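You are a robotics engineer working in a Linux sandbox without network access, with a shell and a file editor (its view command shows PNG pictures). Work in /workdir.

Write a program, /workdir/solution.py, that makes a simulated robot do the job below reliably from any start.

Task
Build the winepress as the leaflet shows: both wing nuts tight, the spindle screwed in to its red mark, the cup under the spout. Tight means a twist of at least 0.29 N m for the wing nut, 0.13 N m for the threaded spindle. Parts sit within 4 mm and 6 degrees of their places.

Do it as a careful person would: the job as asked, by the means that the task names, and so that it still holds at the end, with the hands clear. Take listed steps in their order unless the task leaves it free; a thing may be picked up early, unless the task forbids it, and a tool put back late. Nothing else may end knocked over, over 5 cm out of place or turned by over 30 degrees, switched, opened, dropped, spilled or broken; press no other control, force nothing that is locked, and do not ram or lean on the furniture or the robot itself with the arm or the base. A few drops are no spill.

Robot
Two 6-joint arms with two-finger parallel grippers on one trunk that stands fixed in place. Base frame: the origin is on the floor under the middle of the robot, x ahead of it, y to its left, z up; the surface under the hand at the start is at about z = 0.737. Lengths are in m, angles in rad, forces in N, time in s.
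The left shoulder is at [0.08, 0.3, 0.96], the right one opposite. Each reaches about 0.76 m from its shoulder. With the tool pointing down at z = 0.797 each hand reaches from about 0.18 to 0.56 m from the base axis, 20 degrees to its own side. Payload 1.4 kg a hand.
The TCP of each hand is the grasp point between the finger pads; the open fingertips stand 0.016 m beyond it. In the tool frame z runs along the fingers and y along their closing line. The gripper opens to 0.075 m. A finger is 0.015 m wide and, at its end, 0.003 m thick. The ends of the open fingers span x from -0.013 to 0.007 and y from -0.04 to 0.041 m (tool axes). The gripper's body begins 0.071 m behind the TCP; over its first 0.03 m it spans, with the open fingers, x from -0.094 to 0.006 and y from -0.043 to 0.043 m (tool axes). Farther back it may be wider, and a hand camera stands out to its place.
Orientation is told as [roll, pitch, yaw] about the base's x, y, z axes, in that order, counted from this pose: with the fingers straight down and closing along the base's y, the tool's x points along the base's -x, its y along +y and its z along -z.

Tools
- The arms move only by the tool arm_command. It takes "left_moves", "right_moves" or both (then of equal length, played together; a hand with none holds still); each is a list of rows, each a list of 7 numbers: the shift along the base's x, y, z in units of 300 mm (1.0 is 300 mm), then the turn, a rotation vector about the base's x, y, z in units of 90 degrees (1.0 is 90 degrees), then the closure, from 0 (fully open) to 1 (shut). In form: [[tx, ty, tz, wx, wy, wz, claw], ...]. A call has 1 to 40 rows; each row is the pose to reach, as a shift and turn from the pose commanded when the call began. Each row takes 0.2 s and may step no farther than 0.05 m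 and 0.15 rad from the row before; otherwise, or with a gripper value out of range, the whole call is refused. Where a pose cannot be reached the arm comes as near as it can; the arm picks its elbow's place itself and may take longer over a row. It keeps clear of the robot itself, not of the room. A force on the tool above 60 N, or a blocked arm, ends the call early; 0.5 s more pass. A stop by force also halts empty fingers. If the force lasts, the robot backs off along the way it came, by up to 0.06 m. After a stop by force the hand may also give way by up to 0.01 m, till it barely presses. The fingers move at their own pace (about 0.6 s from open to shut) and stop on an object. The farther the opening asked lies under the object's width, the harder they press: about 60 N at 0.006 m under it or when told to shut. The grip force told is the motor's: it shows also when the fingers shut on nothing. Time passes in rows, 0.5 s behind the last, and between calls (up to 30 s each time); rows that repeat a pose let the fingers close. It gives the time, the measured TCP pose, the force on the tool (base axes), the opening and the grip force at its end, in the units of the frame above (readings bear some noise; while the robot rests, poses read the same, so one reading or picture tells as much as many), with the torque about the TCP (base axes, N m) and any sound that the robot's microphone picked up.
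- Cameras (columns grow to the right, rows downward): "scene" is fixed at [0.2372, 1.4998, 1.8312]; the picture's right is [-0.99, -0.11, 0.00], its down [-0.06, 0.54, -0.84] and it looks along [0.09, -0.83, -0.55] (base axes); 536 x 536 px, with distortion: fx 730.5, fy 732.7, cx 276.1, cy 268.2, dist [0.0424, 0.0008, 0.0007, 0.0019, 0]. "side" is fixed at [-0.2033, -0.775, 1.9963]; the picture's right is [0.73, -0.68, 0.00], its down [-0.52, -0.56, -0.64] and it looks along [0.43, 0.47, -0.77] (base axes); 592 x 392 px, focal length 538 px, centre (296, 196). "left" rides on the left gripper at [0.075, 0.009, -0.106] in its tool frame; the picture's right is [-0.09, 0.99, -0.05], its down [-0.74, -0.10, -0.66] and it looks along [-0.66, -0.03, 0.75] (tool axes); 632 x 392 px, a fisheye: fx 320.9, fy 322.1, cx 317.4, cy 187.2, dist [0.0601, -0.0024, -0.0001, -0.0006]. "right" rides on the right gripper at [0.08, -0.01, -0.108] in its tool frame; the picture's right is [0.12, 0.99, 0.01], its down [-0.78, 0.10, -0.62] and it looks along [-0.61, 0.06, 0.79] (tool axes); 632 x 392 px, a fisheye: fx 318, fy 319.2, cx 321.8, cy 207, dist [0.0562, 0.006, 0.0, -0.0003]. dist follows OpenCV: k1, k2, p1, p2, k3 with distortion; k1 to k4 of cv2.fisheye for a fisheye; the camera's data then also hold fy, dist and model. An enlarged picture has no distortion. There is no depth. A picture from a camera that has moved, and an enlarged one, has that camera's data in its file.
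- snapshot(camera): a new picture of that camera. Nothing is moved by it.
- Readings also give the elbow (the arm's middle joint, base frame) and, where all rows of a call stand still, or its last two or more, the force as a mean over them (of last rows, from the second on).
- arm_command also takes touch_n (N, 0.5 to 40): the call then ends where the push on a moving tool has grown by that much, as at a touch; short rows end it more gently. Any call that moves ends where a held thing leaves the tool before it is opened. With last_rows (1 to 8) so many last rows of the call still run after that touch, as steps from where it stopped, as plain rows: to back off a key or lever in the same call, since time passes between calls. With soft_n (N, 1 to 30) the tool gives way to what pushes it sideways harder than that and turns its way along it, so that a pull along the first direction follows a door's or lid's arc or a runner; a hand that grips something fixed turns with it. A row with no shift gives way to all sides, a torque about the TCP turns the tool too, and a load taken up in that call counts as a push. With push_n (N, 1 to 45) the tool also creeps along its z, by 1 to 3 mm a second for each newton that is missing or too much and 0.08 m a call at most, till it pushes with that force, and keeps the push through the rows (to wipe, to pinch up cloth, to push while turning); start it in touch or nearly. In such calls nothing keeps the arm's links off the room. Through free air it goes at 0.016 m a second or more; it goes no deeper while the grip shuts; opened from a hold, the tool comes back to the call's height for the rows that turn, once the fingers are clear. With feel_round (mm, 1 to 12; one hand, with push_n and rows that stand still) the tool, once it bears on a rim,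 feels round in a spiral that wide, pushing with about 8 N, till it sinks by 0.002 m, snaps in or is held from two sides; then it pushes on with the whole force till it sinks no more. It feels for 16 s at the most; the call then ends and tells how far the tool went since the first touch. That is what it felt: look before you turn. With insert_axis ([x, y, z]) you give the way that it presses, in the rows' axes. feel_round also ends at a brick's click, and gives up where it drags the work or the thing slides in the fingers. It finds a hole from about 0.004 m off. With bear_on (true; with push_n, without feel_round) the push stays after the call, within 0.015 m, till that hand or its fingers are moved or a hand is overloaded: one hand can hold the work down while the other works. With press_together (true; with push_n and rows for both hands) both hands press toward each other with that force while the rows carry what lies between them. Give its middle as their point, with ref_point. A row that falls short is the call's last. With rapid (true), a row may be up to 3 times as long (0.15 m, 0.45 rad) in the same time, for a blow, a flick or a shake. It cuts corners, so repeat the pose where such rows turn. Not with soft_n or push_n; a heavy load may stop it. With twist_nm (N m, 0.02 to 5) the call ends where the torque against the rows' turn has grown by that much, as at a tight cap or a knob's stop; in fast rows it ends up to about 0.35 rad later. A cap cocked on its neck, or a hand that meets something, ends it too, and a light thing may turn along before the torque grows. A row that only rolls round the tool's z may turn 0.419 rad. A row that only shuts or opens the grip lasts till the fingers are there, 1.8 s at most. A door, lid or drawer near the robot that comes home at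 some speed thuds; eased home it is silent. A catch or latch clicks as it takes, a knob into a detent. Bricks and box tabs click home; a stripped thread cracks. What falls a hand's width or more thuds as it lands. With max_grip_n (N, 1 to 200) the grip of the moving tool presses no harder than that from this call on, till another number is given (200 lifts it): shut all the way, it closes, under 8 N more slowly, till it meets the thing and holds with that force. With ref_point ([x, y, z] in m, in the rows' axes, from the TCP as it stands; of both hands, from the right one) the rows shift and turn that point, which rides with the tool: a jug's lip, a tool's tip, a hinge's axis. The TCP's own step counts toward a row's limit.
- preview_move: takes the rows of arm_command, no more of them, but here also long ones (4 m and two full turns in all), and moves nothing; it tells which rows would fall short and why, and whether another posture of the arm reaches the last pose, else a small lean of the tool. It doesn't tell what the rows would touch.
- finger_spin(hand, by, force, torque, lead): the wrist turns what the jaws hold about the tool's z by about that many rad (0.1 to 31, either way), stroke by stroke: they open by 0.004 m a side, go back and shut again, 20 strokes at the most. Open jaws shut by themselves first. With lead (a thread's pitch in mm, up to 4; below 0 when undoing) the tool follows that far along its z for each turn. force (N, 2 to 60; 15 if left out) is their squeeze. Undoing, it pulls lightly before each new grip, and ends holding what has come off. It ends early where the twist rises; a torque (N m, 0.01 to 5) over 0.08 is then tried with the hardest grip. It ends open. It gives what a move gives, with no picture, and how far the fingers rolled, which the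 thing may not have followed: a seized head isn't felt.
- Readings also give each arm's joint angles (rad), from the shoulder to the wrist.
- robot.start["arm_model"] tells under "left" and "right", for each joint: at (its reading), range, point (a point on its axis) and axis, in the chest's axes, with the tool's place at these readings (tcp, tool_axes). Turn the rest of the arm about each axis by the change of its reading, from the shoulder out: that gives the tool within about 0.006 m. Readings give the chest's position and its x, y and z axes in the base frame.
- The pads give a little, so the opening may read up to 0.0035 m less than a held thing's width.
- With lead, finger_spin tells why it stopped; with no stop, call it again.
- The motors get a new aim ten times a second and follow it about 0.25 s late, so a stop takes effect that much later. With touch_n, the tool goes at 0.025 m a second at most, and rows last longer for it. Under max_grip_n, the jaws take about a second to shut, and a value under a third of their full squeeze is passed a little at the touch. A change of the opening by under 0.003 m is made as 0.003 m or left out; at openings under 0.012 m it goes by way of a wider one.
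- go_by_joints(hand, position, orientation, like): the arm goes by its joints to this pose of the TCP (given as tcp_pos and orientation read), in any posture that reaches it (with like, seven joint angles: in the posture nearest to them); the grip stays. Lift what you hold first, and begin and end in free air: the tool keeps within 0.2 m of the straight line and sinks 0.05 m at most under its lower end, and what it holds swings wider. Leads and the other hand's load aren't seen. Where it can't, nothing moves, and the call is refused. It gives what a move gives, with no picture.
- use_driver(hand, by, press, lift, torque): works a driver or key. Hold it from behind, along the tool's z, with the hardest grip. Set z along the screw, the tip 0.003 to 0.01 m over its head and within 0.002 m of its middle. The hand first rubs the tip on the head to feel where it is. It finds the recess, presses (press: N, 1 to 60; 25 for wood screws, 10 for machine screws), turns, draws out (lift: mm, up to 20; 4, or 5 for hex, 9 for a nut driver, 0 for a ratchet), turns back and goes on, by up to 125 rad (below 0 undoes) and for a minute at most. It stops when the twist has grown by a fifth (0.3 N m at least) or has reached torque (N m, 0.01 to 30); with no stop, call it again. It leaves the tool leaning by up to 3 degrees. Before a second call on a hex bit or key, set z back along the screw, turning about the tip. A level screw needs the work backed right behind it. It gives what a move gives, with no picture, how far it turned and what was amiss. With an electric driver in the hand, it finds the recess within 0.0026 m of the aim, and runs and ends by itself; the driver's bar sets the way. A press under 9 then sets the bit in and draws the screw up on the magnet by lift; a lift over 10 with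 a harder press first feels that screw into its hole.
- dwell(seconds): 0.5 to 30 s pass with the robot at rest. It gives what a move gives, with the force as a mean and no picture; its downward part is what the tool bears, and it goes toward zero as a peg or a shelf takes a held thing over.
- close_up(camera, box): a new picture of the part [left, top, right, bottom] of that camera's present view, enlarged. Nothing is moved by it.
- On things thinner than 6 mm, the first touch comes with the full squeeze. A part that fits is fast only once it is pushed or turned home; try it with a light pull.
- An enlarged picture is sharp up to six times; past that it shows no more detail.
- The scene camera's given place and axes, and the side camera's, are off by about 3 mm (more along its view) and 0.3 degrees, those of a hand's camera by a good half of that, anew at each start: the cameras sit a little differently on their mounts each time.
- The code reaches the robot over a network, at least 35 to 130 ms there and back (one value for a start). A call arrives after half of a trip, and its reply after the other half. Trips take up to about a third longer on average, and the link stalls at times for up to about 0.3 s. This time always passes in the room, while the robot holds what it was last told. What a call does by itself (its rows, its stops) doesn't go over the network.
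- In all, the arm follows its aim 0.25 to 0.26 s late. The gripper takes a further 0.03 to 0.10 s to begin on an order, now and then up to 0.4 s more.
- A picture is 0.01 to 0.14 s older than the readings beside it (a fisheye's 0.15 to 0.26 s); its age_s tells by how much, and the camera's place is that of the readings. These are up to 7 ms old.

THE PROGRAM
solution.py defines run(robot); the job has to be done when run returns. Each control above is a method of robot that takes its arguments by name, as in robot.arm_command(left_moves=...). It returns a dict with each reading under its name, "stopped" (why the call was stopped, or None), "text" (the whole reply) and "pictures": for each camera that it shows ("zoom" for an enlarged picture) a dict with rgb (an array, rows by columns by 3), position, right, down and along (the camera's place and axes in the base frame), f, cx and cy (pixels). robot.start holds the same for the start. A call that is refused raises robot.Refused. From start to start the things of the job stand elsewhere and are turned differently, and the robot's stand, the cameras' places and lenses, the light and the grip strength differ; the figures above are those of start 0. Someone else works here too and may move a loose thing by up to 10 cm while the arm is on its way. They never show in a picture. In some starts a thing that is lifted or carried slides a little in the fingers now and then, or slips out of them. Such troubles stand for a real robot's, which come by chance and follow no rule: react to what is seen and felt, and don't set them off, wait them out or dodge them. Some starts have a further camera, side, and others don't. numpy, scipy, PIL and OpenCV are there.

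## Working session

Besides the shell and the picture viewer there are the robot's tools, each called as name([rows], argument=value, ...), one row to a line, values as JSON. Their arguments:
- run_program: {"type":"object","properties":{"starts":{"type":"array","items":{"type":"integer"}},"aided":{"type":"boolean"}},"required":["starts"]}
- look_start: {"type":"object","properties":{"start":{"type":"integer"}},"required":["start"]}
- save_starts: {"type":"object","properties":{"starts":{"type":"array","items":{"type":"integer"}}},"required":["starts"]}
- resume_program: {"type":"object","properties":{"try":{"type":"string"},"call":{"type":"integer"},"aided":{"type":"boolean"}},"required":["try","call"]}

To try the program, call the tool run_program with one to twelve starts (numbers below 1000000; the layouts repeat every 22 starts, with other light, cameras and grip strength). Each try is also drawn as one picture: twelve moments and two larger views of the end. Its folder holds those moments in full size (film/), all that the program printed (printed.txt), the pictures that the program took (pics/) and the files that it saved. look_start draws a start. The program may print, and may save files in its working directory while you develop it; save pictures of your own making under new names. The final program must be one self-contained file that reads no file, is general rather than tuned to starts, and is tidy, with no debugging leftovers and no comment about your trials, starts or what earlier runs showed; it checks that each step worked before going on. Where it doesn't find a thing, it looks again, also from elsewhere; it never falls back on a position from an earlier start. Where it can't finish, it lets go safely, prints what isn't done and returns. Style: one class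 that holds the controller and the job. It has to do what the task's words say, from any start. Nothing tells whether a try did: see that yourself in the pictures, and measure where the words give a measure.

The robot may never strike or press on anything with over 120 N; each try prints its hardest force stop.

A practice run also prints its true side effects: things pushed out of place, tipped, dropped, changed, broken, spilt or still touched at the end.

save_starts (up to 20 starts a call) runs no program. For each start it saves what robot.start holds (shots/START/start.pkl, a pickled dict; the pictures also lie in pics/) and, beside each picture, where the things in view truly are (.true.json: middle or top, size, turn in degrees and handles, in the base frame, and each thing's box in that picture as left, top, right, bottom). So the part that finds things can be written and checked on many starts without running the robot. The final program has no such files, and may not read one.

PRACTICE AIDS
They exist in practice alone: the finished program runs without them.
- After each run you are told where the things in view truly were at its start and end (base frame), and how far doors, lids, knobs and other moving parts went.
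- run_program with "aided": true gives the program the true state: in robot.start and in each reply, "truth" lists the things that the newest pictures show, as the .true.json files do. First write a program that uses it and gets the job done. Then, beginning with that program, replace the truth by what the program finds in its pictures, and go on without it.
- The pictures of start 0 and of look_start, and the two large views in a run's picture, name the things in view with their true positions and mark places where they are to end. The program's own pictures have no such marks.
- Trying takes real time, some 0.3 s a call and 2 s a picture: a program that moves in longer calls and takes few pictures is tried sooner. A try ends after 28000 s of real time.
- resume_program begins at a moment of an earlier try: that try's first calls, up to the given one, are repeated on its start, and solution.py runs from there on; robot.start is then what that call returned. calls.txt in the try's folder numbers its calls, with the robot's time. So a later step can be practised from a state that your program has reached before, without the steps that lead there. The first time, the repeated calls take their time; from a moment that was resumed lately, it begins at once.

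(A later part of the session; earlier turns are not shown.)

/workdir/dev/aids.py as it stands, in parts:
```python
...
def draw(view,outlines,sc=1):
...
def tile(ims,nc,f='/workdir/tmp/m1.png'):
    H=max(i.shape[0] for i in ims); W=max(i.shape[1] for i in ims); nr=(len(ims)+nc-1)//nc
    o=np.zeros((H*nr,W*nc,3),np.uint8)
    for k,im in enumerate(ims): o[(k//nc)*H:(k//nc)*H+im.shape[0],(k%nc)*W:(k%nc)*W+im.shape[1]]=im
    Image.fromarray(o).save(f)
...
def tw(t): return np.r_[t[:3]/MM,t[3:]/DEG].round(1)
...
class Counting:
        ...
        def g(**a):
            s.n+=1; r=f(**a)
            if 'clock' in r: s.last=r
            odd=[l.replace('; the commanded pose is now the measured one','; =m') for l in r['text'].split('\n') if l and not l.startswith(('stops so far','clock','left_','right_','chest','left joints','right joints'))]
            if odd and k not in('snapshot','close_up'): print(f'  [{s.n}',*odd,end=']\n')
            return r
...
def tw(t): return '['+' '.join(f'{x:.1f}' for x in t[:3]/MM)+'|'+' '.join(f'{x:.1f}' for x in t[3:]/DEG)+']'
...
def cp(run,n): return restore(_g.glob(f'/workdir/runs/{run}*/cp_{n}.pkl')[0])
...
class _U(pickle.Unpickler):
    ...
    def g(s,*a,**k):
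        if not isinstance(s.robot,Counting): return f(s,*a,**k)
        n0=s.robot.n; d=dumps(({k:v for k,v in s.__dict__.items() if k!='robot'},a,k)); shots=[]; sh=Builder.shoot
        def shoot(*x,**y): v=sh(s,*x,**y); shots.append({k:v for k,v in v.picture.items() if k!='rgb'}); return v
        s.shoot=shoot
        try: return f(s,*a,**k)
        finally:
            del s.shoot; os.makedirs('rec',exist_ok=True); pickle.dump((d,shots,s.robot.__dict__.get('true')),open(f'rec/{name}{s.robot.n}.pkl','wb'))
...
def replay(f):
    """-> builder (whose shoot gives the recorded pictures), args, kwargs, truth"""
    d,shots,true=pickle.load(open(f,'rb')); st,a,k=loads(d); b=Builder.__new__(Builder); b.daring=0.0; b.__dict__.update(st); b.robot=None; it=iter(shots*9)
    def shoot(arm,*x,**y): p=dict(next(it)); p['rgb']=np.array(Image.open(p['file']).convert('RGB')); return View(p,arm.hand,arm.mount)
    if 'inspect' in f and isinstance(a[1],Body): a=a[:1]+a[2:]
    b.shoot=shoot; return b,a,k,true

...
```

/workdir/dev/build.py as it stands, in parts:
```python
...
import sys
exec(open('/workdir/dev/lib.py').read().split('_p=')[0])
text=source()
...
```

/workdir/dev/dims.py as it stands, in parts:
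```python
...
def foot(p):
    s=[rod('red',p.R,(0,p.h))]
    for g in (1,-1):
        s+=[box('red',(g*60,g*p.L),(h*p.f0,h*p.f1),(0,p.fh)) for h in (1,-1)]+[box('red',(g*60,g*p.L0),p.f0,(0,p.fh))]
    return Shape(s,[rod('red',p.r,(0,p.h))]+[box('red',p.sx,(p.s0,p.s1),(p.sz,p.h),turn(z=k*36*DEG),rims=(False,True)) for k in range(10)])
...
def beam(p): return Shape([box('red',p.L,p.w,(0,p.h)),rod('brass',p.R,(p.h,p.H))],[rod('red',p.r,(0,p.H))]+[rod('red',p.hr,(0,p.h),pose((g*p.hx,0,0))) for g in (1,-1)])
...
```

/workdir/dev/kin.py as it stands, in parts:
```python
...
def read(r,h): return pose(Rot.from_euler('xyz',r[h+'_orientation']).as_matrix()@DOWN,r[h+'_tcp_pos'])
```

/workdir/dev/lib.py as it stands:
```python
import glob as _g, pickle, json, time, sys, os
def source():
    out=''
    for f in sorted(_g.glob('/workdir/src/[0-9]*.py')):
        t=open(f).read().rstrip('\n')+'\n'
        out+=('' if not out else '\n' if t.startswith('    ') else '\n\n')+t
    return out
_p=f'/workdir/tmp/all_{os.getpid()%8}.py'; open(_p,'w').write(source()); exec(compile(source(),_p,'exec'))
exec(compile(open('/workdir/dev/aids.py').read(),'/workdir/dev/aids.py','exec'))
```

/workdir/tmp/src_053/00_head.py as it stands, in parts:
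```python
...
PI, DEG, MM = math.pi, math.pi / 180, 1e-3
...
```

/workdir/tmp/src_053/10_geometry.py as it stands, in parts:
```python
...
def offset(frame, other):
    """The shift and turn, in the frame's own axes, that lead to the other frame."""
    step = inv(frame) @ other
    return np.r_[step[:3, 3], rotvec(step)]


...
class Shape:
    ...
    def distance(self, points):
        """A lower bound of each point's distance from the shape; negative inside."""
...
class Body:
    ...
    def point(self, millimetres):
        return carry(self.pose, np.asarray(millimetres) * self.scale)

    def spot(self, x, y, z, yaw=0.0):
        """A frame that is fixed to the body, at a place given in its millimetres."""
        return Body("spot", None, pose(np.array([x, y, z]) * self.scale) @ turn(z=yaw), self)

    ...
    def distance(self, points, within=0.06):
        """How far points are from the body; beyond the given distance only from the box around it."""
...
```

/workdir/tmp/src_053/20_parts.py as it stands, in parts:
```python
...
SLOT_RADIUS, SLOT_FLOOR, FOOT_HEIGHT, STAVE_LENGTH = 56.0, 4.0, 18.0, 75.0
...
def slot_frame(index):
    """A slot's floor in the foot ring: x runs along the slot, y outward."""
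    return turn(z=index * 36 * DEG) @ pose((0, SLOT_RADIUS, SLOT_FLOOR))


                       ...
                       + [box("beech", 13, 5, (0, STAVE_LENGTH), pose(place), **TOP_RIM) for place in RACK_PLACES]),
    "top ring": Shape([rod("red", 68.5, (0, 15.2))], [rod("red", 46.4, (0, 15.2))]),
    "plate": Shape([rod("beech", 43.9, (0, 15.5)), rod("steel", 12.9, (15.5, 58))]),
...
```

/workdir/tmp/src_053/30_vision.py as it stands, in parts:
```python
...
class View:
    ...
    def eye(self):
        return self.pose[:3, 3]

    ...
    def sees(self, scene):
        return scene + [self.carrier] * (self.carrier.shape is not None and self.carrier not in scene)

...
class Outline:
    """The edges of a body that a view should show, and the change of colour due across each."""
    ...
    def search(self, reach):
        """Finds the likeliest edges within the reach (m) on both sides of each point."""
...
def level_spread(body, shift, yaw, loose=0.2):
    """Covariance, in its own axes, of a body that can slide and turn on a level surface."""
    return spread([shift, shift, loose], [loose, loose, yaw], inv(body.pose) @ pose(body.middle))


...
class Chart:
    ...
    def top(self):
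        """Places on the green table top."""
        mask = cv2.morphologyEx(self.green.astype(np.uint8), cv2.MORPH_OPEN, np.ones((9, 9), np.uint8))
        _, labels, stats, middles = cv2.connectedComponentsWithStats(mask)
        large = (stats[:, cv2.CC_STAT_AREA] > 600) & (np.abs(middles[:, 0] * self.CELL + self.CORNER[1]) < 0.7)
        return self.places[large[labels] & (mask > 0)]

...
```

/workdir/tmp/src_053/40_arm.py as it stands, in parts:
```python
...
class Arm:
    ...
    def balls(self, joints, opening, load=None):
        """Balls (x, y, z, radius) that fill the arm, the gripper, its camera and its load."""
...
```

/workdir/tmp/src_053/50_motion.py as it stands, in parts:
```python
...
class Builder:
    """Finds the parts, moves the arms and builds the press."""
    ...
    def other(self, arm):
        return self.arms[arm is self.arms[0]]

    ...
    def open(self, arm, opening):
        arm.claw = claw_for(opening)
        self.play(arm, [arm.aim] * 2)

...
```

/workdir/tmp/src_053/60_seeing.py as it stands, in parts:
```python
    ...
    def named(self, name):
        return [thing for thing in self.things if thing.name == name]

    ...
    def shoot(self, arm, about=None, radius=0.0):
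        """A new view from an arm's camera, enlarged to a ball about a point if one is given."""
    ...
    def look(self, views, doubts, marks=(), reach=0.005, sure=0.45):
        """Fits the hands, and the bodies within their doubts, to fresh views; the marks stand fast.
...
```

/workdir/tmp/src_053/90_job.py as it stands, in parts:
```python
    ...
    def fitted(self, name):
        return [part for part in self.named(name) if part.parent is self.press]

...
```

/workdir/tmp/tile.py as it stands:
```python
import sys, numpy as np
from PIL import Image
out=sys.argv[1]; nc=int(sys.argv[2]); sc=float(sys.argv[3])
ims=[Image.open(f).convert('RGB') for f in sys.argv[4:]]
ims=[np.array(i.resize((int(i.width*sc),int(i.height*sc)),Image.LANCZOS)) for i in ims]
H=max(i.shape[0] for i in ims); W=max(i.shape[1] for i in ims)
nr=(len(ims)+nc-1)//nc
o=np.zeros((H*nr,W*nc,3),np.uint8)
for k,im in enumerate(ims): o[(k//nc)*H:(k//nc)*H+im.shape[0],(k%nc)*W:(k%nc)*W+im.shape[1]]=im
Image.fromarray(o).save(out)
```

View /workdir/tmp/a.png

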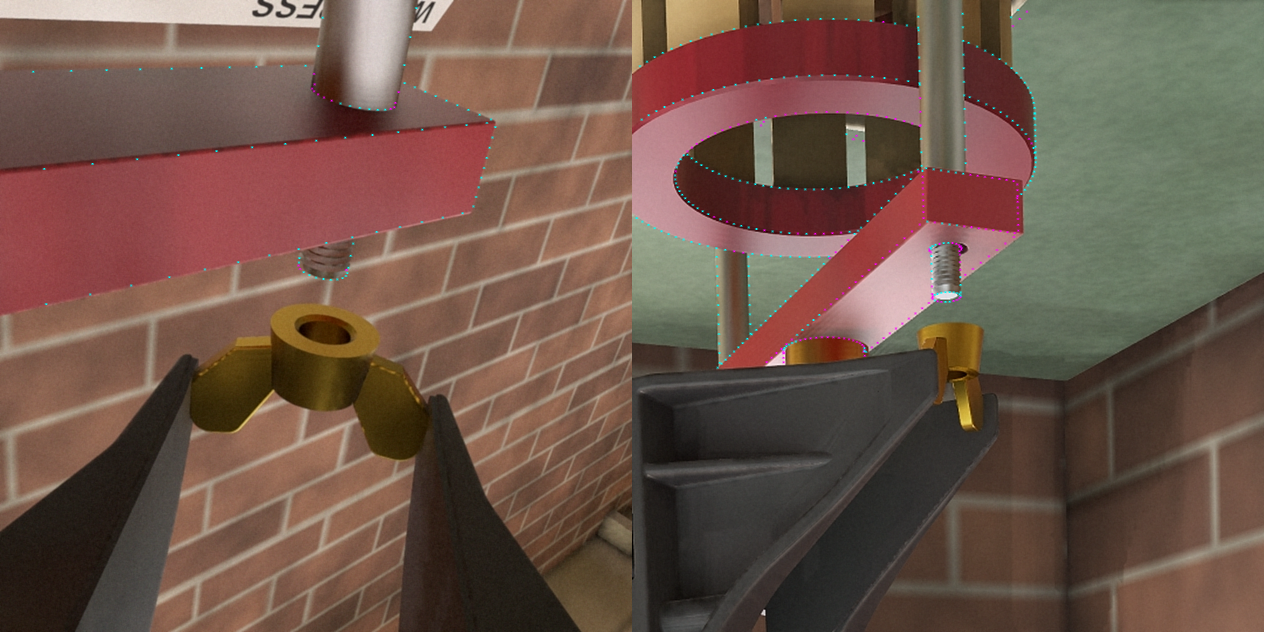

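```bash
cd /workdir && sed -n 199,224p src/40_arm.py; grep -n "HAND_BALLS\|def finger_solids\|def gripper_shape" -A12 src/20_parts.py | sed -n 1,50p; cat > tmp/a.py <<'EOF'
import sys; A=sys.argv[1:]
exec(open('/workdir/dev/lib.py').read())
import re
QUIET=True; Builder.look=_look; Builder.note=lambda *a,**k:None
N=lambda f:int(re.findall(r'\d+',f)[-1])
for r in A:
  n0=int(re.search(r'## set the beam.*call (\d+)',open(f'runs/053_start{r}/log.txt').read())[1])
  fs=[f for f in sorted(_g.glob(f'runs/053_start{r}/rec/inspect*.pkl'),key=N) if N(f)>n0]
  print('\n#',r)
  for f in fs[::8]+fs[-3:-2]:
    b,a,k,t=replay(f); top=b.fitted('top ring')[0]; arm=a[0]
    B=arm.balls(arm.joints,arm.opening); g=top.distance(B[:,:3],0.2)-B[:,3]; j=g.argmin()
    views=[b.shoot(e) for e in (arm,b.other(arm))]
    s=b.look(views,{top:level_spread(top,3,0.3,0.05)},b.fitted('foot ring')+b.fitted('beam')+[b.press],0.008,0.5)
    print(N(f),(top.local[:2,3]*1e3).round().astype(int),round(s*100),f'g{g[j]*1e3:.0f}b{j}',end=' | ')
EOF
bash tmp/both.sh tmp/a.py "77 48 59" "61 76 82"
```

```text
    def paced(self, corners):
        """Joint angles along straight lines through the corners, a row apart, starting and ending gently."""
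        fine = np.vstack([np.linspace(first, last, 7) for first, last in zip(corners, corners[1:])])
        tools = [self.forward(joints) for joints in fine]
        steps = np.array([offset(first, last) for first, last in zip(tools, tools[1:])])
        rows = np.r_[0, np.cumsum(np.maximum(norm(steps[:, :3], axis=1) / 0.036, norm(steps[:, 3:], axis=1) / 0.125))]
        marks = np.r_[0, np.cumsum([0.5] + [1] * int(rows[-1]) + [0.5])]
        return list(np.array([np.interp(marks / marks[-1] * rows[-1], rows, column) for column in fine.T]).T)

    def balls(self, joints, opening, load=None):
        """Balls (x, y, z, radius) that fill the arm, the gripper, its camera and its load."""
        (shoulder, elbow, pitch, centre), wrist, tool = self.links(joints + self.joint_errors(joints))
        stalk = np.linspace([-0.012, 0, -0.12], self.mount[:3, 3] - 0.011 * self.mount[:3, 2], 9)
        hand = np.r_[gripper_balls(round(opening / MM)), np.c_[stalk, [0.007] * 8 + [0.017]]]
        if load is not None:
            hand = np.r_[hand, np.c_[load, np.zeros(len(load))]]
        links = np.r_[np.linspace(elbow, pitch, 6), [0.25 * shoulder + 0.75 * elbow],
                      [centre - 0.06 * wrist[:, 0], (pitch + centre) / 2 - 0.04 * wrist[:, 0]]]
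        middles = np.r_[carry(tool @ self.bracket, hand[:, :3]), links] + self.shift
        return np.c_[middles, np.r_[hand[:, 3], [0.055, 0.055] + [0.042] * 7]]

    def apart(self, balls, joints=None):
        """How near each set of balls comes to this arm."""
        own = self.balls(self.joints if joints is None else joints, self.opening)
        return np.min([norm(balls[..., :3] - ball[:3], axis=-1) - balls[..., 3] - ball[3]
                       for ball in np.r_[own[:2], own[own[:, 3] > 0.01]]], (0, -1))
109:def finger_solids(opening, sections=FINGER):
110-    solids = []
111-    for side in (1, -1):
112-        cuts = [rectangle((x0, x1), (side * (opening / 2 + inner), side * (opening / 2 + outer)))
113-                for _, x0, x1, inner, outer in sections]
114-        solids += [Solid("dark", cuts[k + 1], cuts[k], sections[k + 1][0], sections[k][0], rims=(False, k == 0))
115-                   for k in range(len(sections) - 1)]
116-    return solids
117-
118-
119-@functools.lru_cache(None)
120:def gripper_shape(opening):
121-    return Shape(finger_solids(opening) + [box("dark", (-94, 6), 43, (-87, -66)),
122-                                           rod("dark", 29, (-200, -87), pose((-44, 0, 0)))])
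123-
124-
125-@functools.lru_cache(None)
126-def gripper_balls(opening):
127-    """Balls (x, y, z, radius; in metres) that fill the gripper."""
128-    balls, sections = [], np.array(FINGER[::-1])
129-    for z in (14.6, 10.5, 6, 0, -8, -18, -32, -52):
130-        x0, x1, inner, outer = [np.interp(z, sections[:, 0], column) for column in sections[:, 1:].T]
131-        radius = (outer - inner) / 2
132-        balls += [(x, side * (opening / 2 + inner + radius), z, radius)

# 77
876 [-3 8] 59 g5b104 | 914 [2 8] 60 g2b104 | 966 [ 0 -8] 63 g71b6 | 1033 [ 0 -8] 58 g68b6 | 1119 [ 0 -7] 59 g66b6 | 1245 [ 3 -4] 53 g60b6 | 1330 [5 8] 52 g71b7 | 1401 [5 8] 48 g70b6 | 1473 [5 8] 50 g66b6 | 1588 [5 6] 51 g63b6 | 1687 [-2 -2] 53 g70b104 | 1729 [-1 -6] 65 g53b104 | 1825 [ 0 -6] 63 g53b104 | 1924 [0 0] 54 g22b81 | 1921 [0 0] 56 g22b81 | 
# 48
771 [ 0 -1] 62 g63b104 | 818 [-5 -9] 59 g69b6 | 890 [-5 -9] 57 g69b6 | 983 [-5 -9] 56 g64b6 | 1163 [-5 -1] 55 g78b6 | 1214 [1 4] 53 g72b6 | 1286 [0 5] 54 g67b6 | 1371 [0 5] 57 g67b6 | 1512 [-7 3] 44 g44b104 | 1580 [1 5] 54 g52b104 | 1675 [0 5] 51 g52b104 | 1790 [ 0 -1] 62 g21b79 | 1790 [ 0 -1] 62 g21b79 | 
# 59
842 [-9 5] 62 g59b104 | 873 [-10 5] 43 g76b7 | 941 [-5 8] 48 g28b104 | 1013 [-5 8] 45 g26b104 | 1117 [-5 7] 46 g24b104 | 1201 [-5 13] 47 g47b104 | 1268 [-2 0] 45 g75b6 | 1340 [-2 0] 44 g71b6 | 1462 [-3 3] 47 g67b6 | 1557 [-2 3] 29 g47b104 | 1628 [ 0 -11] 60 g46b104 | 1737 [ 1 -16] 61 g46b104 | 1774 [-1 -1] 58 g22b81 | 
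# 61
786 [-5 5] 56 g69b104 | 832 [-7 -9] 70 g81b6 | 904 [-6 -9] 69 g74b7 | 976 [-5 -9] 55 g74b6 | 1076 [-4 -8] 56 g72b6 | 1194 [-2 3] 71 g75b6 | 1226 [-2 3] 65 g25b104 | 1296 [ -6 -14] 42 g76b6 | 1368 [-11 -8] 31 g74b6 | 1454 [1 5] 41 g72b6 | 1601 [0 0] 54 g33b104 | 1662 [-1 4] 38 g47b104 | 1770 [-1 5] 54 g47b104 | 1861 [0 0] 53 g52b79 | 1878 [0 0] 55 g51b79 | 
# 76
884 [1 0] 61 g51b104 | 931 [ -3 -10] 68 g64b104 | 1003 [ -3 -10] 68 g64b101 | 1075 [ -3 -10] 70 g62b101 | 1192 [-2 -9] 67 g64b101 | 1294 [-3 7] 57 g73b66 | 1359 [0 6] 47 g72b6 | 1431 [-1 6] 50 g70b6 | 1502 [1 4] 47 g65b6 | 1621 [1 3] 48 g63b6 | 1684 [-2 6] 45 g53b104 | 1758 [-2 6] 49 g53b104 | 1881 [4 2] 51 g47b79 | 1890 [1 0] 53 g26b79 | 
# 82
833 [-7 11] 55 g19b104 | 886 [-4 -9] 65 g73b6 | 957 [-4 -8] 64 g68b6 | 1057 [-4 -8] 63 g63b7 | 1178 [-6 10] 66 g28b104 | 1248 [0 7] 58 g73b6 | 1318 [0 7] 58 g67b6 | 1436 [-3 11] 49 g65b6 | 1527 [-9 -4] 57 g48b104 | 1600 [-9 -4] 52 g47b104 | 1762 [0 1] 57 g13b81 | 1765 [0 1] 57 g12b81 | 
```

```bash
cd /workdir && cat > tmp/a.py <<'EOF'
exec(open('/workdir/dev/lib.py').read())
QUIET=True; Builder.look=_look; Builder.note=lambda *a,**k:None
ims=[]
for r,n in ((82,886),(76,1003),(59,1737),(77,1729)):
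    b,a,k,t=replay(f'runs/053_start{r}/rec/inspect{n}.pkl'); top=b.fitted('top ring')[0]; arm=a[0]
    views=[b.shoot(e) for e in (arm,b.other(arm))]; v=views[1]
    print(top.local[:3,3]*1e3, v.picture['f'], b.other(arm).errors[:15]*1e3)
    ims.append(draw(v,[Outline(v,x,v.sees(b.scene)) for x in [top,b.press]+b.fitted('beam')+b.fitted('foot ring')]))
tile(ims,2,'tmp/a.png')
EOF
python3 tmp/a.py
```

```text
[ -0.3    0.91 136.62] 1566.6 [-1.88 -0.45  2.1   1.03  3.07 -0.64  5.29 -2.56 -8.93 61.5  22.95 -4.67  6.6   6.98 11.24]
[  1.01   0.01 130.49] 1423.1 [ 0.13  0.18  0.96  0.71 -1.35 -1.6  -0.19 -9.77 -3.01 -1.12 12.81 67.21  5.25  7.73  6.4 ]
[ -0.84  -1.03 139.19] 738.3 [ -0.    -0.     0.    -0.     0.     0.     7.2   -7.35 -15.31 -32.68  18.99 -21.05   9.14  10.92  12.26]
[  0.37   0.07 130.54] 1482.8 [  0.35   0.29   0.92   6.92  -4.98   0.21   7.59  -9.43   6.66 -11.13  51.84  14.34   9.17   1.72   1.91]
```

View /workdir/tmp/a.png

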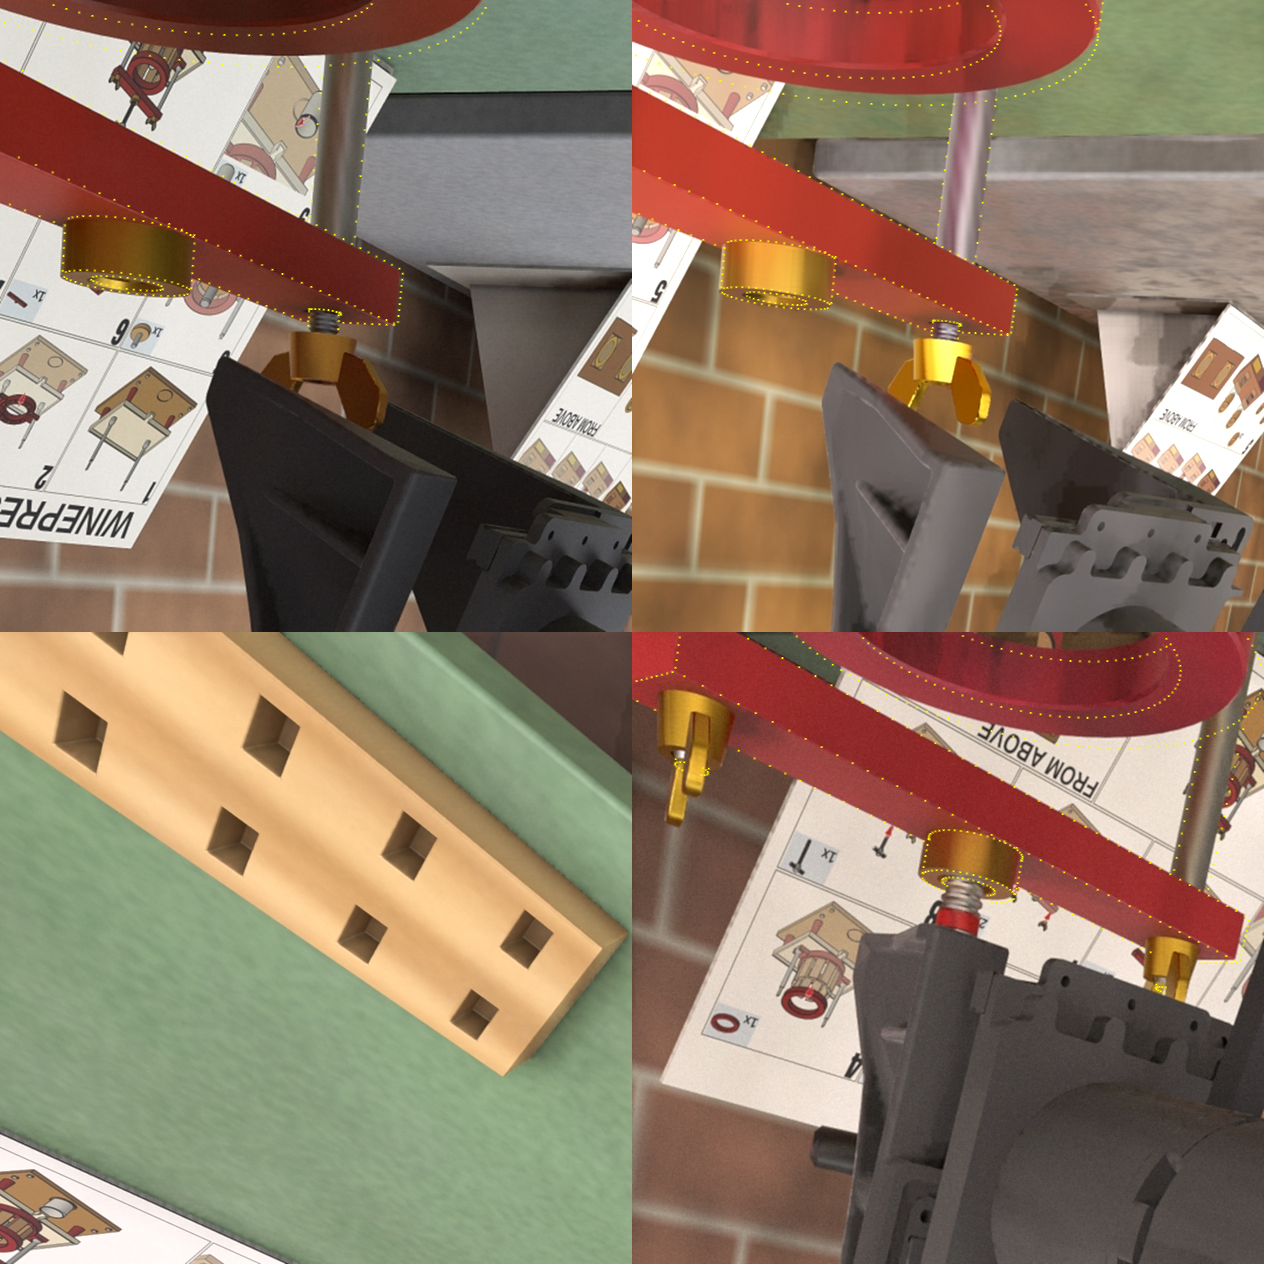

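```bash
cd /workdir; sed -n 157,330p runs/053_start66/log.txt | grep -v "^   leg" | cut -c1-330 | sed 's/top ring [^;]*;//; s/beam [^;]*;//; s/plate [^;]*;//; s/block [^;]*;//; s/wing nut [^;]*;//g; s/spindle.*//'
```

```text
plan stave 1.1 left 0 43 0; -;
  look245 l[-0.6 0.2 -0.3|0.1 -0.0 -0.1] stav[-0.0 0.1 -0.0|0.0 -0.7 0.2] rack[-1.4 -1.6 -0.0|-0.1 -0.4 0.5] 60/59
  look247 l[0.6 -0.3 -0.6|0.2 0.1 0.0] stav[-0.0 -0.2 -0.0|-0.5 -0.6 -0.4] rack[0.3 0.1 -0.0|-0.1 -0.2 -0.1] 65/58
closed 8.8 9.8 [-0.4 0.3 0.1|-0.0 0.3 -0.1]
  look252 l[0.0 0.0 0.0|0.0 0.0 0.0] stav[1.1 -0.6 -0.5|-0.2 -0.8 -1.3] 65/65
in hand [-0.6 0.0 0.6|1.0 -0.8 0.7]
  look259 l[1.7 0.2 1.1|-0.2 0.2 0.2] stav[-2.5 0.6 1.0|0.4 2.9 1.0] foot[-0.5 0.1 -0.0|-0.0 0.0 0.0] 63/58
line up [5.0 -1.2 -10.3|-0.9 -3.0 -1.2]
  look265 l[1.5 -0.1 0.7|-0.1 0.2 0.1] stav[0.3 -0.0 -0.1|-0.1 -0.0 0.1] foot[0.0 -0.1 -0.0|-0.0 0.0 0.0] 62/58
line up [0.6 -0.3 2.0|-0.0 -0.3 -0.0]
seek [-0.2 0.7 -7.4|-0.1 -0.1 -0.0] [ 0.2 -0.9  0.1]
  look269 l[-1.5 -0.3 -0.7|0.1 -0.2 0.1] stav[-0.7 0.3 -0.2|0.3 0.4 0.0] 60/57
seat [0.1 0.6 -0.0|0.2 0.1 -0.0]
seat [0.1 0.6 -0.0|0.2 0.1 -0.0]
  look274 l[0.8 -0.0 0.6|-0.0 0.1 -0.0] stav[-0.2 -0.3 0.3|-0.4 0.2 0.1] 56/58
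seat [0.1 0.3 0.3|-0.2 0.2 0.0]
plan stave 2.3 left 0 80 0; -;
  look279 l[-0.1 1.5 -0.4|-0.2 -0.0 0.3] stav[0.0 -0.1 -0.2|-0.1 -0.2 -0.6] 60/63
  look281 l[0.6 0.6 -0.3|-0.0 0.1 -0.1] stav[0.1 0.2 -0.3|0.4 0.6 -0.1] 57/59
closed 8.8 9.8 [0.0 0.8 0.7|-0.0 0.1 -0.0]
  look291 l[0.9 0.4 -0.1|0.0 0.1 0.2] 26/52 24/49 22/49
Trying to set stave 5: the stave sticks in its slot.
## FAIL: call 295 t=407.8
63 65 63 66 57 46 54       
  look325 r[2.5 -0.4 1.7|0.1 0.1 -0.3] stav[-0.1 -0.1 -0.3|0.5 -1.1 -1.8] rack[1.2 1.9 0.1|-0.0 -0.1 -0.5] 59/58
  look327 r[1.2 0.4 0.3|-0.0 -0.1 -0.1] stav[-0.0 0.0 -0.2|-0.4 0.3 -0.7] rack[0.9 -0.7 0.0|0.0 0.2 -0.0] 63/60
closed 8.8 9.8 [-0.4 -0.5 -0.2|-0.0 0.0 0.1]
  look332 r[0.0 0.0 0.0|0.0 0.0 0.0] stav[0.3 0.1 0.9|0.0 -0.6 0.1] 62/62
in hand [-0.9 -0.1 -1.0|-0.4 -0.4 0.1]
  look338 r[-0.4 1.0 -0.4|-0.3 -0.0 -0.2] stav[-1.7 0.4 0.1|-0.2 1.4 2.2] foot[-1.5 0.3 -0.0|0.0 -0.0 -0.2] 66/55
line up [1.2 -4.1 -13.9|-0.2 -1.4 -2.4]
  look344 r[0.2 -1.5 0.6|0.3 -0.0 0.1] stav[0.1 -0.4 -0.3|-0.4 0.0 -0.6] foot[-0.1 0.1 0.0|0.0 -0.0 -0.0] 63/54
line up [-1.1 2.7 0.3|0.4 -0.0 1.0]
  look349 r[-0.5 0.3 -0.1|-0.1 -0.1 -0.0] stav[-0.1 0.1 -0.0|0.0 0.0 0.1] foot[0.0 0.0 -0.0|0.0 -0.0 -0.0] 58/53
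line up [0.2 -0.9 -0.3|-0.1 -0.0 -0.4]
seek [1.0 -0.2 -3.5|0.1 -0.3 -0.2] [-3.5 -2.6  6. ]
  look353 r[-0.0 1.3 -0.6|-0.2 0.0 -0.2] stav[-0.3 -0.2 0.1|-0.1 0.1 -0.3] 62/55
seek [0.9 -0.1 -2.4|-0.4 -0.3 -0.4] [-5.2 -2.5  5.1]
seek [0.5 -0.2 -3.0|-0.3 -0.5 -0.1] [-5.5 -2.9  6.7]
  look357 r[-0.2 0.5 -0.2|-0.1 -0.1 -0.0] stav[0.0 -0.1 0.0|-0.0 0.1 -0.3] 62/54
seek [0.9 -0.1 -2.2|-0.4 -0.3 -0.9] [-4.9 -1.1  6.6]
seek [0.9 -0.1 -2.2|-0.2 -0.4 -1.0] [-3.2 -1.1  7.4]
  look361 r[-1.3 -0.6 -0.3|0.0 -0.2 -0.2] stav[-0.5 0.2 -0.1|0.2 0.3 0.3] 60/54
seek [1.0 0.1 -2.4|-0.5 -0.4 -0.0] [-7.6 -4.3  8.1]
seek [1.1 -0.1 -2.4|-0.4 -0.6 -0.4] [-6.1 -3.1  8.7]
  look366 r[2.3 0.5 0.2|-0.2 0.4 0.0] stav[1.0 -0.2 0.4|-0.2 -0.1 -0.5] foot[0.6 -0.3 0.0|-0.0 -0.0 0.0] 62/53
line up [-0.1 0.9 -0.2|-0.0 -0.2 0.8]
  look372 r[-0.2 -1.0 0.4|0.2 -0.1 0.1] stav[-0.4 0.1 -0.3|0.0 0.2 0.2] foot[0.1 0.1 -0.0|-0.0 0.0 -0.1] 61/54
line up [-0.4 1.7 0.3|0.2 0.0 -0.1]
  look375 r[0.2 -0.9 0.4|0.1 -0.0 0.1] stav[-0.0 0.0 -0.4|0.0 -0.0 0.1] foot[-0.0 0.0 0.0|0.0 -0.0 0.0] 60/54
line up [0.2 1.2 1.2|-0.1 -0.1 0.1]
  look379 r[-0.3 1.1 -0.3|-0.2 -0.1 -0.0] stav[-0.4 0.0 0.3|0.0 0.1 0.2] foot[0.1 0.0 -0.0|0.0 -0.0 -0.0] 60/54
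line up [0.1 -1.2 -1.1|-0.2 -0.0 -0.3]
seek [0.4 -1.4 -3.9|0.1 0.1 -0.1] [-7.6 -4.3  5.8]
  look383 r[-0.5 0.8 -0.3|-0.1 -0.1 -0.1] stav[-0.0 -0.1 0.2|-0.2 0.1 0.2] 63/55
seek [0.7 -0.2 -2.4|-0.5 -0.2 -0.0] [-2.6 -1.7  6.2]
seek [0.9 -0.7 -3.6|-0.6 -0.3 0.5] [-6.7 -3.6  6.8]
  look387 r[-0.6 0.0 -0.2|0.0 -0.1 -0.0] stav[-0.1 -0.0 0.1|0.0 0.0 -0.2] 61/55
seek [0.7 -0.1 -2.4|-0.7 -0.6 -0.5] [-5.6 -1.6  7.1]
seek [0.6 -0.6 -2.7|-0.7 -0.5 -0.3] [-5.3 -2.6  8.9]
  look391 r[-0.9 -0.5 -0.1|0.0 -0.1 -0.2] stav[-0.1 0.1 0.0|0.1 0.1 0.3] 60/54
seek [0.7 0.0 -2.4|-0.6 -0.6 0.4] [-5.  -3.3  6.3]
seek [1.0 -0.7 -2.1|-0.9 -0.6 -0.0] [-5.7 -2.7 10.4]
  look396 r[1.8 0.8 0.2|-0.2 0.3 0.0] stav[0.5 -0.1 0.2|-0.1 0.0 -0.4] foot[0.5 -0.2 0.0|-0.0 -0.0 0.1] 61/54
line up [-0.1 0.9 -0.2|0.3 -0.5 0.1]
  look402 r[-0.3 -0.8 0.3|0.2 -0.1 0.1] stav[-0.3 0.1 -0.5|0.0 0.2 0.0] foot[0.2 0.2 -0.0|0.0 0.0 0.0] 61/54
line up [-0.3 0.9 1.1|-0.0 -0.0 0.2]
  look405 r[-1.4 -0.7 -0.2|0.1 -0.2 0.1] stav[-0.3 -0.0 0.2|-0.0 0.0 0.3] 62/55
seek [0.6 0.0 -2.6|0.3 -0.7 0.2] [-2.6 -1.1  3.4]
  look408 r[1.1 0.8 0.0|-0.2 0.2 -0.2] stav[0.1 -0.1 0.0|-0.1 -0.1 0.1] 61/53
seek [-0.3 0.1 -5.8|0.1 -0.4 0.2] [ 0.7 -0.2  0.2]
  look411 r[-1.3 1.4 -0.5|-0.3 -0.2 -0.1] stav[-0.2 0.1 0.0|0.2 0.0 0.2] 58/52
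seat [0.2 0.3 0.5|0.4 -0.8 0.0]
seat [0.2 0.3 0.5|0.4 -0.8 0.0]
  look416 r[0.4 -2.3 0.9|0.3 0.0 0.1] stav[-0.4 0.0 0.6|-0.9 1.3 0.4] 65/54
seat [-0.0 0.2 0.6|-0.5 0.0 0.0]
plan stave 2.7 right 0 80 0; -;
  look421 r[-0.6 -0.1 0.6|0.1 -0.1 0.2] stav[-0.0 1.1 -0.3|-0.1 -0.3 0.8] 72/54 76/55 76/55
  look423 r[0.6 1.7 -1.0|-0.4 -0.1 -0.1] stav[0.1 -0.2 -0.1|0.3 0.1 -1.2] 66/55
closed 8.8 9.8 [-0.3 -0.9 0.0|0.0 0.0 -0.0]
  look432 r[0.5 0.4 0.1|-0.2 0.1 -0.1] 63/63
  look433 r[0.0 0.0 0.0|0.0 0.0 0.0] stav[-0.8 1.6 -0.6|0.4 0.7 2.7] 69/69
in hand [-0.5 -0.6 0.1|-2.7 0.6 -0.1]
  look440 r[-1.0 1.0 -1.1|-0.1 -0.1 0.2] stav[0.9 0.1 1.0|-0.3 -0.8 0.0] foot[0.1 0.8 -0.0|-0.0 -0.0 0.1] 65/52
line up [-1.7 2.2 -16.4|0.5 1.3 0.5]
  look446 r[0.8 -0.8 -0.1|0.3 -0.1 -0.2] stav[0.6 0.0 0.1|-0.0 0.2 -0.0] foot[0.1 0.2 0.0|0.0 -0.0 -0.0] 64/56
line up [-0.0 1.3 2.4|0.5 -0.3 0.1]
  look452 r[-1.0 -0.9 0.6|0.3 -0.2 0.3] stav[0.2 0.0 0.1|0.0 0.3 -0.1] foot[-0.2 0.1 -0.0|0.0 -0.0 0.0] 63/53
line up [-0.8 -0.1 -2.0|-0.4 -0.0 0.6]
  look456 r[-0.6 -0.9 0.2|0.3 -0.1 0.1] stav[0.1 -0.0 0.1|-0.0 0.0 -0.0] foot[0.1 0.0 -0.0|0.0 -0.0 -0.0] 65/56
line up [-0.6 0.9 -0.9|0.1 0.1 0.1]
seek [0.0 -0.4 -8.2|-0.1 0.0 0.1] [-1.  -1.   0.5]
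  look460 r[-1.3 0.8 -0.7|-0.1 -0.1 0.2] stav[-0.8 -0.1 -0.3|-0.1 0.2 0.0] 66/48
seat [0.8 -0.0 0.8|0.2 -0.5 0.0]
seat [0.8 -0.0 0.8|0.2 -0.5 0.0]
  look465 r[1.6 -0.3 -0.1|-0.0 0.1 -0.1] stav[-0.7 -0.1 0.4|-0.6 0.8 -2.1] 68/55
seat [0.8 -0.9 0.4|-0.3 0.2 0.0]
## set stave 5 real 909: call 465 t=634.3
plan stave -; -;
Trying to set stave 6: no way to take the stave to its place.
## FAIL: call 465 t=634.3
67 63 57 65 57 57 40 54       
Trying to set stave 6: no way to take the stave to its place.
## FAIL: call 491 t=682.7
65 62 59 61 57 57 48 57       
  look519 l[0.2 0.1 -0.1|-0.0 0.2 -0.2] stav[-0.1 0.0 0.0|0.1 0.0 -0.1] rack[-1.5 -0.6 0.0|-0.3 0.1 0.0] 64/63
  look521 l[0.1 -0.1 0.2|0.1 0.1 -0.1] stav[-0.0 0.2 0.3|-1.5 0.2 -0.0] rack[-0.0 -0.8 -0.0|0.0 0.0 0.2] 65/61
closed 24.5 25.4 [0.9 0.4 1.1|0.1 0.0 0.0]
  look527 l[0.0 0.0 0.0|0.0 0.0 0.0] stav[-1.0 -5.7 0.1|-4.6 0.1 0.7] 64/64
in hand [0.2 -0.1 0.2|-0.3 4.8 -0.4]
```

```bash
cd /workdir && cat > tmp/a.py <<'EOF'
exec(open('/workdir/dev/lib.py').read())
for n in (295,465,602,884,1331):
    b=cp('053_start66',n); foot=b.fitted('foot ring')[0]; print(n,tw(offset(np.eye(4),foot.local)),end=': ')
    for s in b.named('stave'):
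        if s.parent is b.press or s.parent is None:
            S=[foot.spot(*slot_frame(k)[:2,3],SLOT_FLOOR,k*36*DEG) for k in range(10)]; d=[norm(s.middle-x.point(s.shape.middle)) for x in S]; k=np.argmin(d)
            print(k,round(d[k]*1e3,1),'P' if s.parent else '-', tw(offset(S[k].pose,s.pose)) if d[k]>0.003 else '',end='; ')
    print()
EOF
python3 tmp/a.py; python3 tmp/tile.py tmp/a.png 2 1 runs/053_start66/look281.jpg runs/053_start66/look291.jpg runs/053_start66/look423.jpg runs/053_start66/look432.jpg
```

```text
295 [0.7 0.9 60.3|0.0 0.1 90.1]: 5 0.9 P ; 6 0.9 P ; 4 0.7 P ; 3 0.9 P ; 1 12.1 P [-4.4 2.8 12.1|2.5 0.3 179.1]; 
465 [-0.6 0.9 60.3|0.1 -0.0 89.9]: 5 1.4 P ; 6 1.7 P ; 4 1.5 P ; 3 1.6 P ; 7 0.8 P ; 1 12.2 P [-5.3 1.8 12.2|2.8 0.2 179.3]; 
602 [-0.7 1.3 60.2|0.0 0.0 89.8]: 5 1.7 P ; 6 1.7 P ; 4 1.8 P ; 2 0.8 P ; 3 1.7 P ; 7 0.8 P ; 1 12.5 P [-5.8 1.9 12.2|2.6 0.3 179.3]; 
884 [0.8 0.9 60.2|-0.1 0.1 90.0]: 5 0.9 P ; 6 0.8 P ; 4 0.8 P ; 2 1.9 P ; 3 0.9 P ; 7 1.4 P ; 1 12.3 P [-4.4 2.9 12.2|2.3 0.2 179.2]; 8 1.1 P ; 
1331 [1.0 0.9 60.3|-0.1 -0.1 90.0]: 5 1.0 P ; 6 1.0 P ; 4 0.8 P ; 2 1.9 P ; 3 0.9 P ; 7 1.5 P ; 1 12.3 P [-4.4 3.0 12.3|2.4 0.0 179.2]; 8 1.2 P ; 0 152.3 - [37.4 132.8 -64.5|1.0 0.4 -157.8]; 
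```

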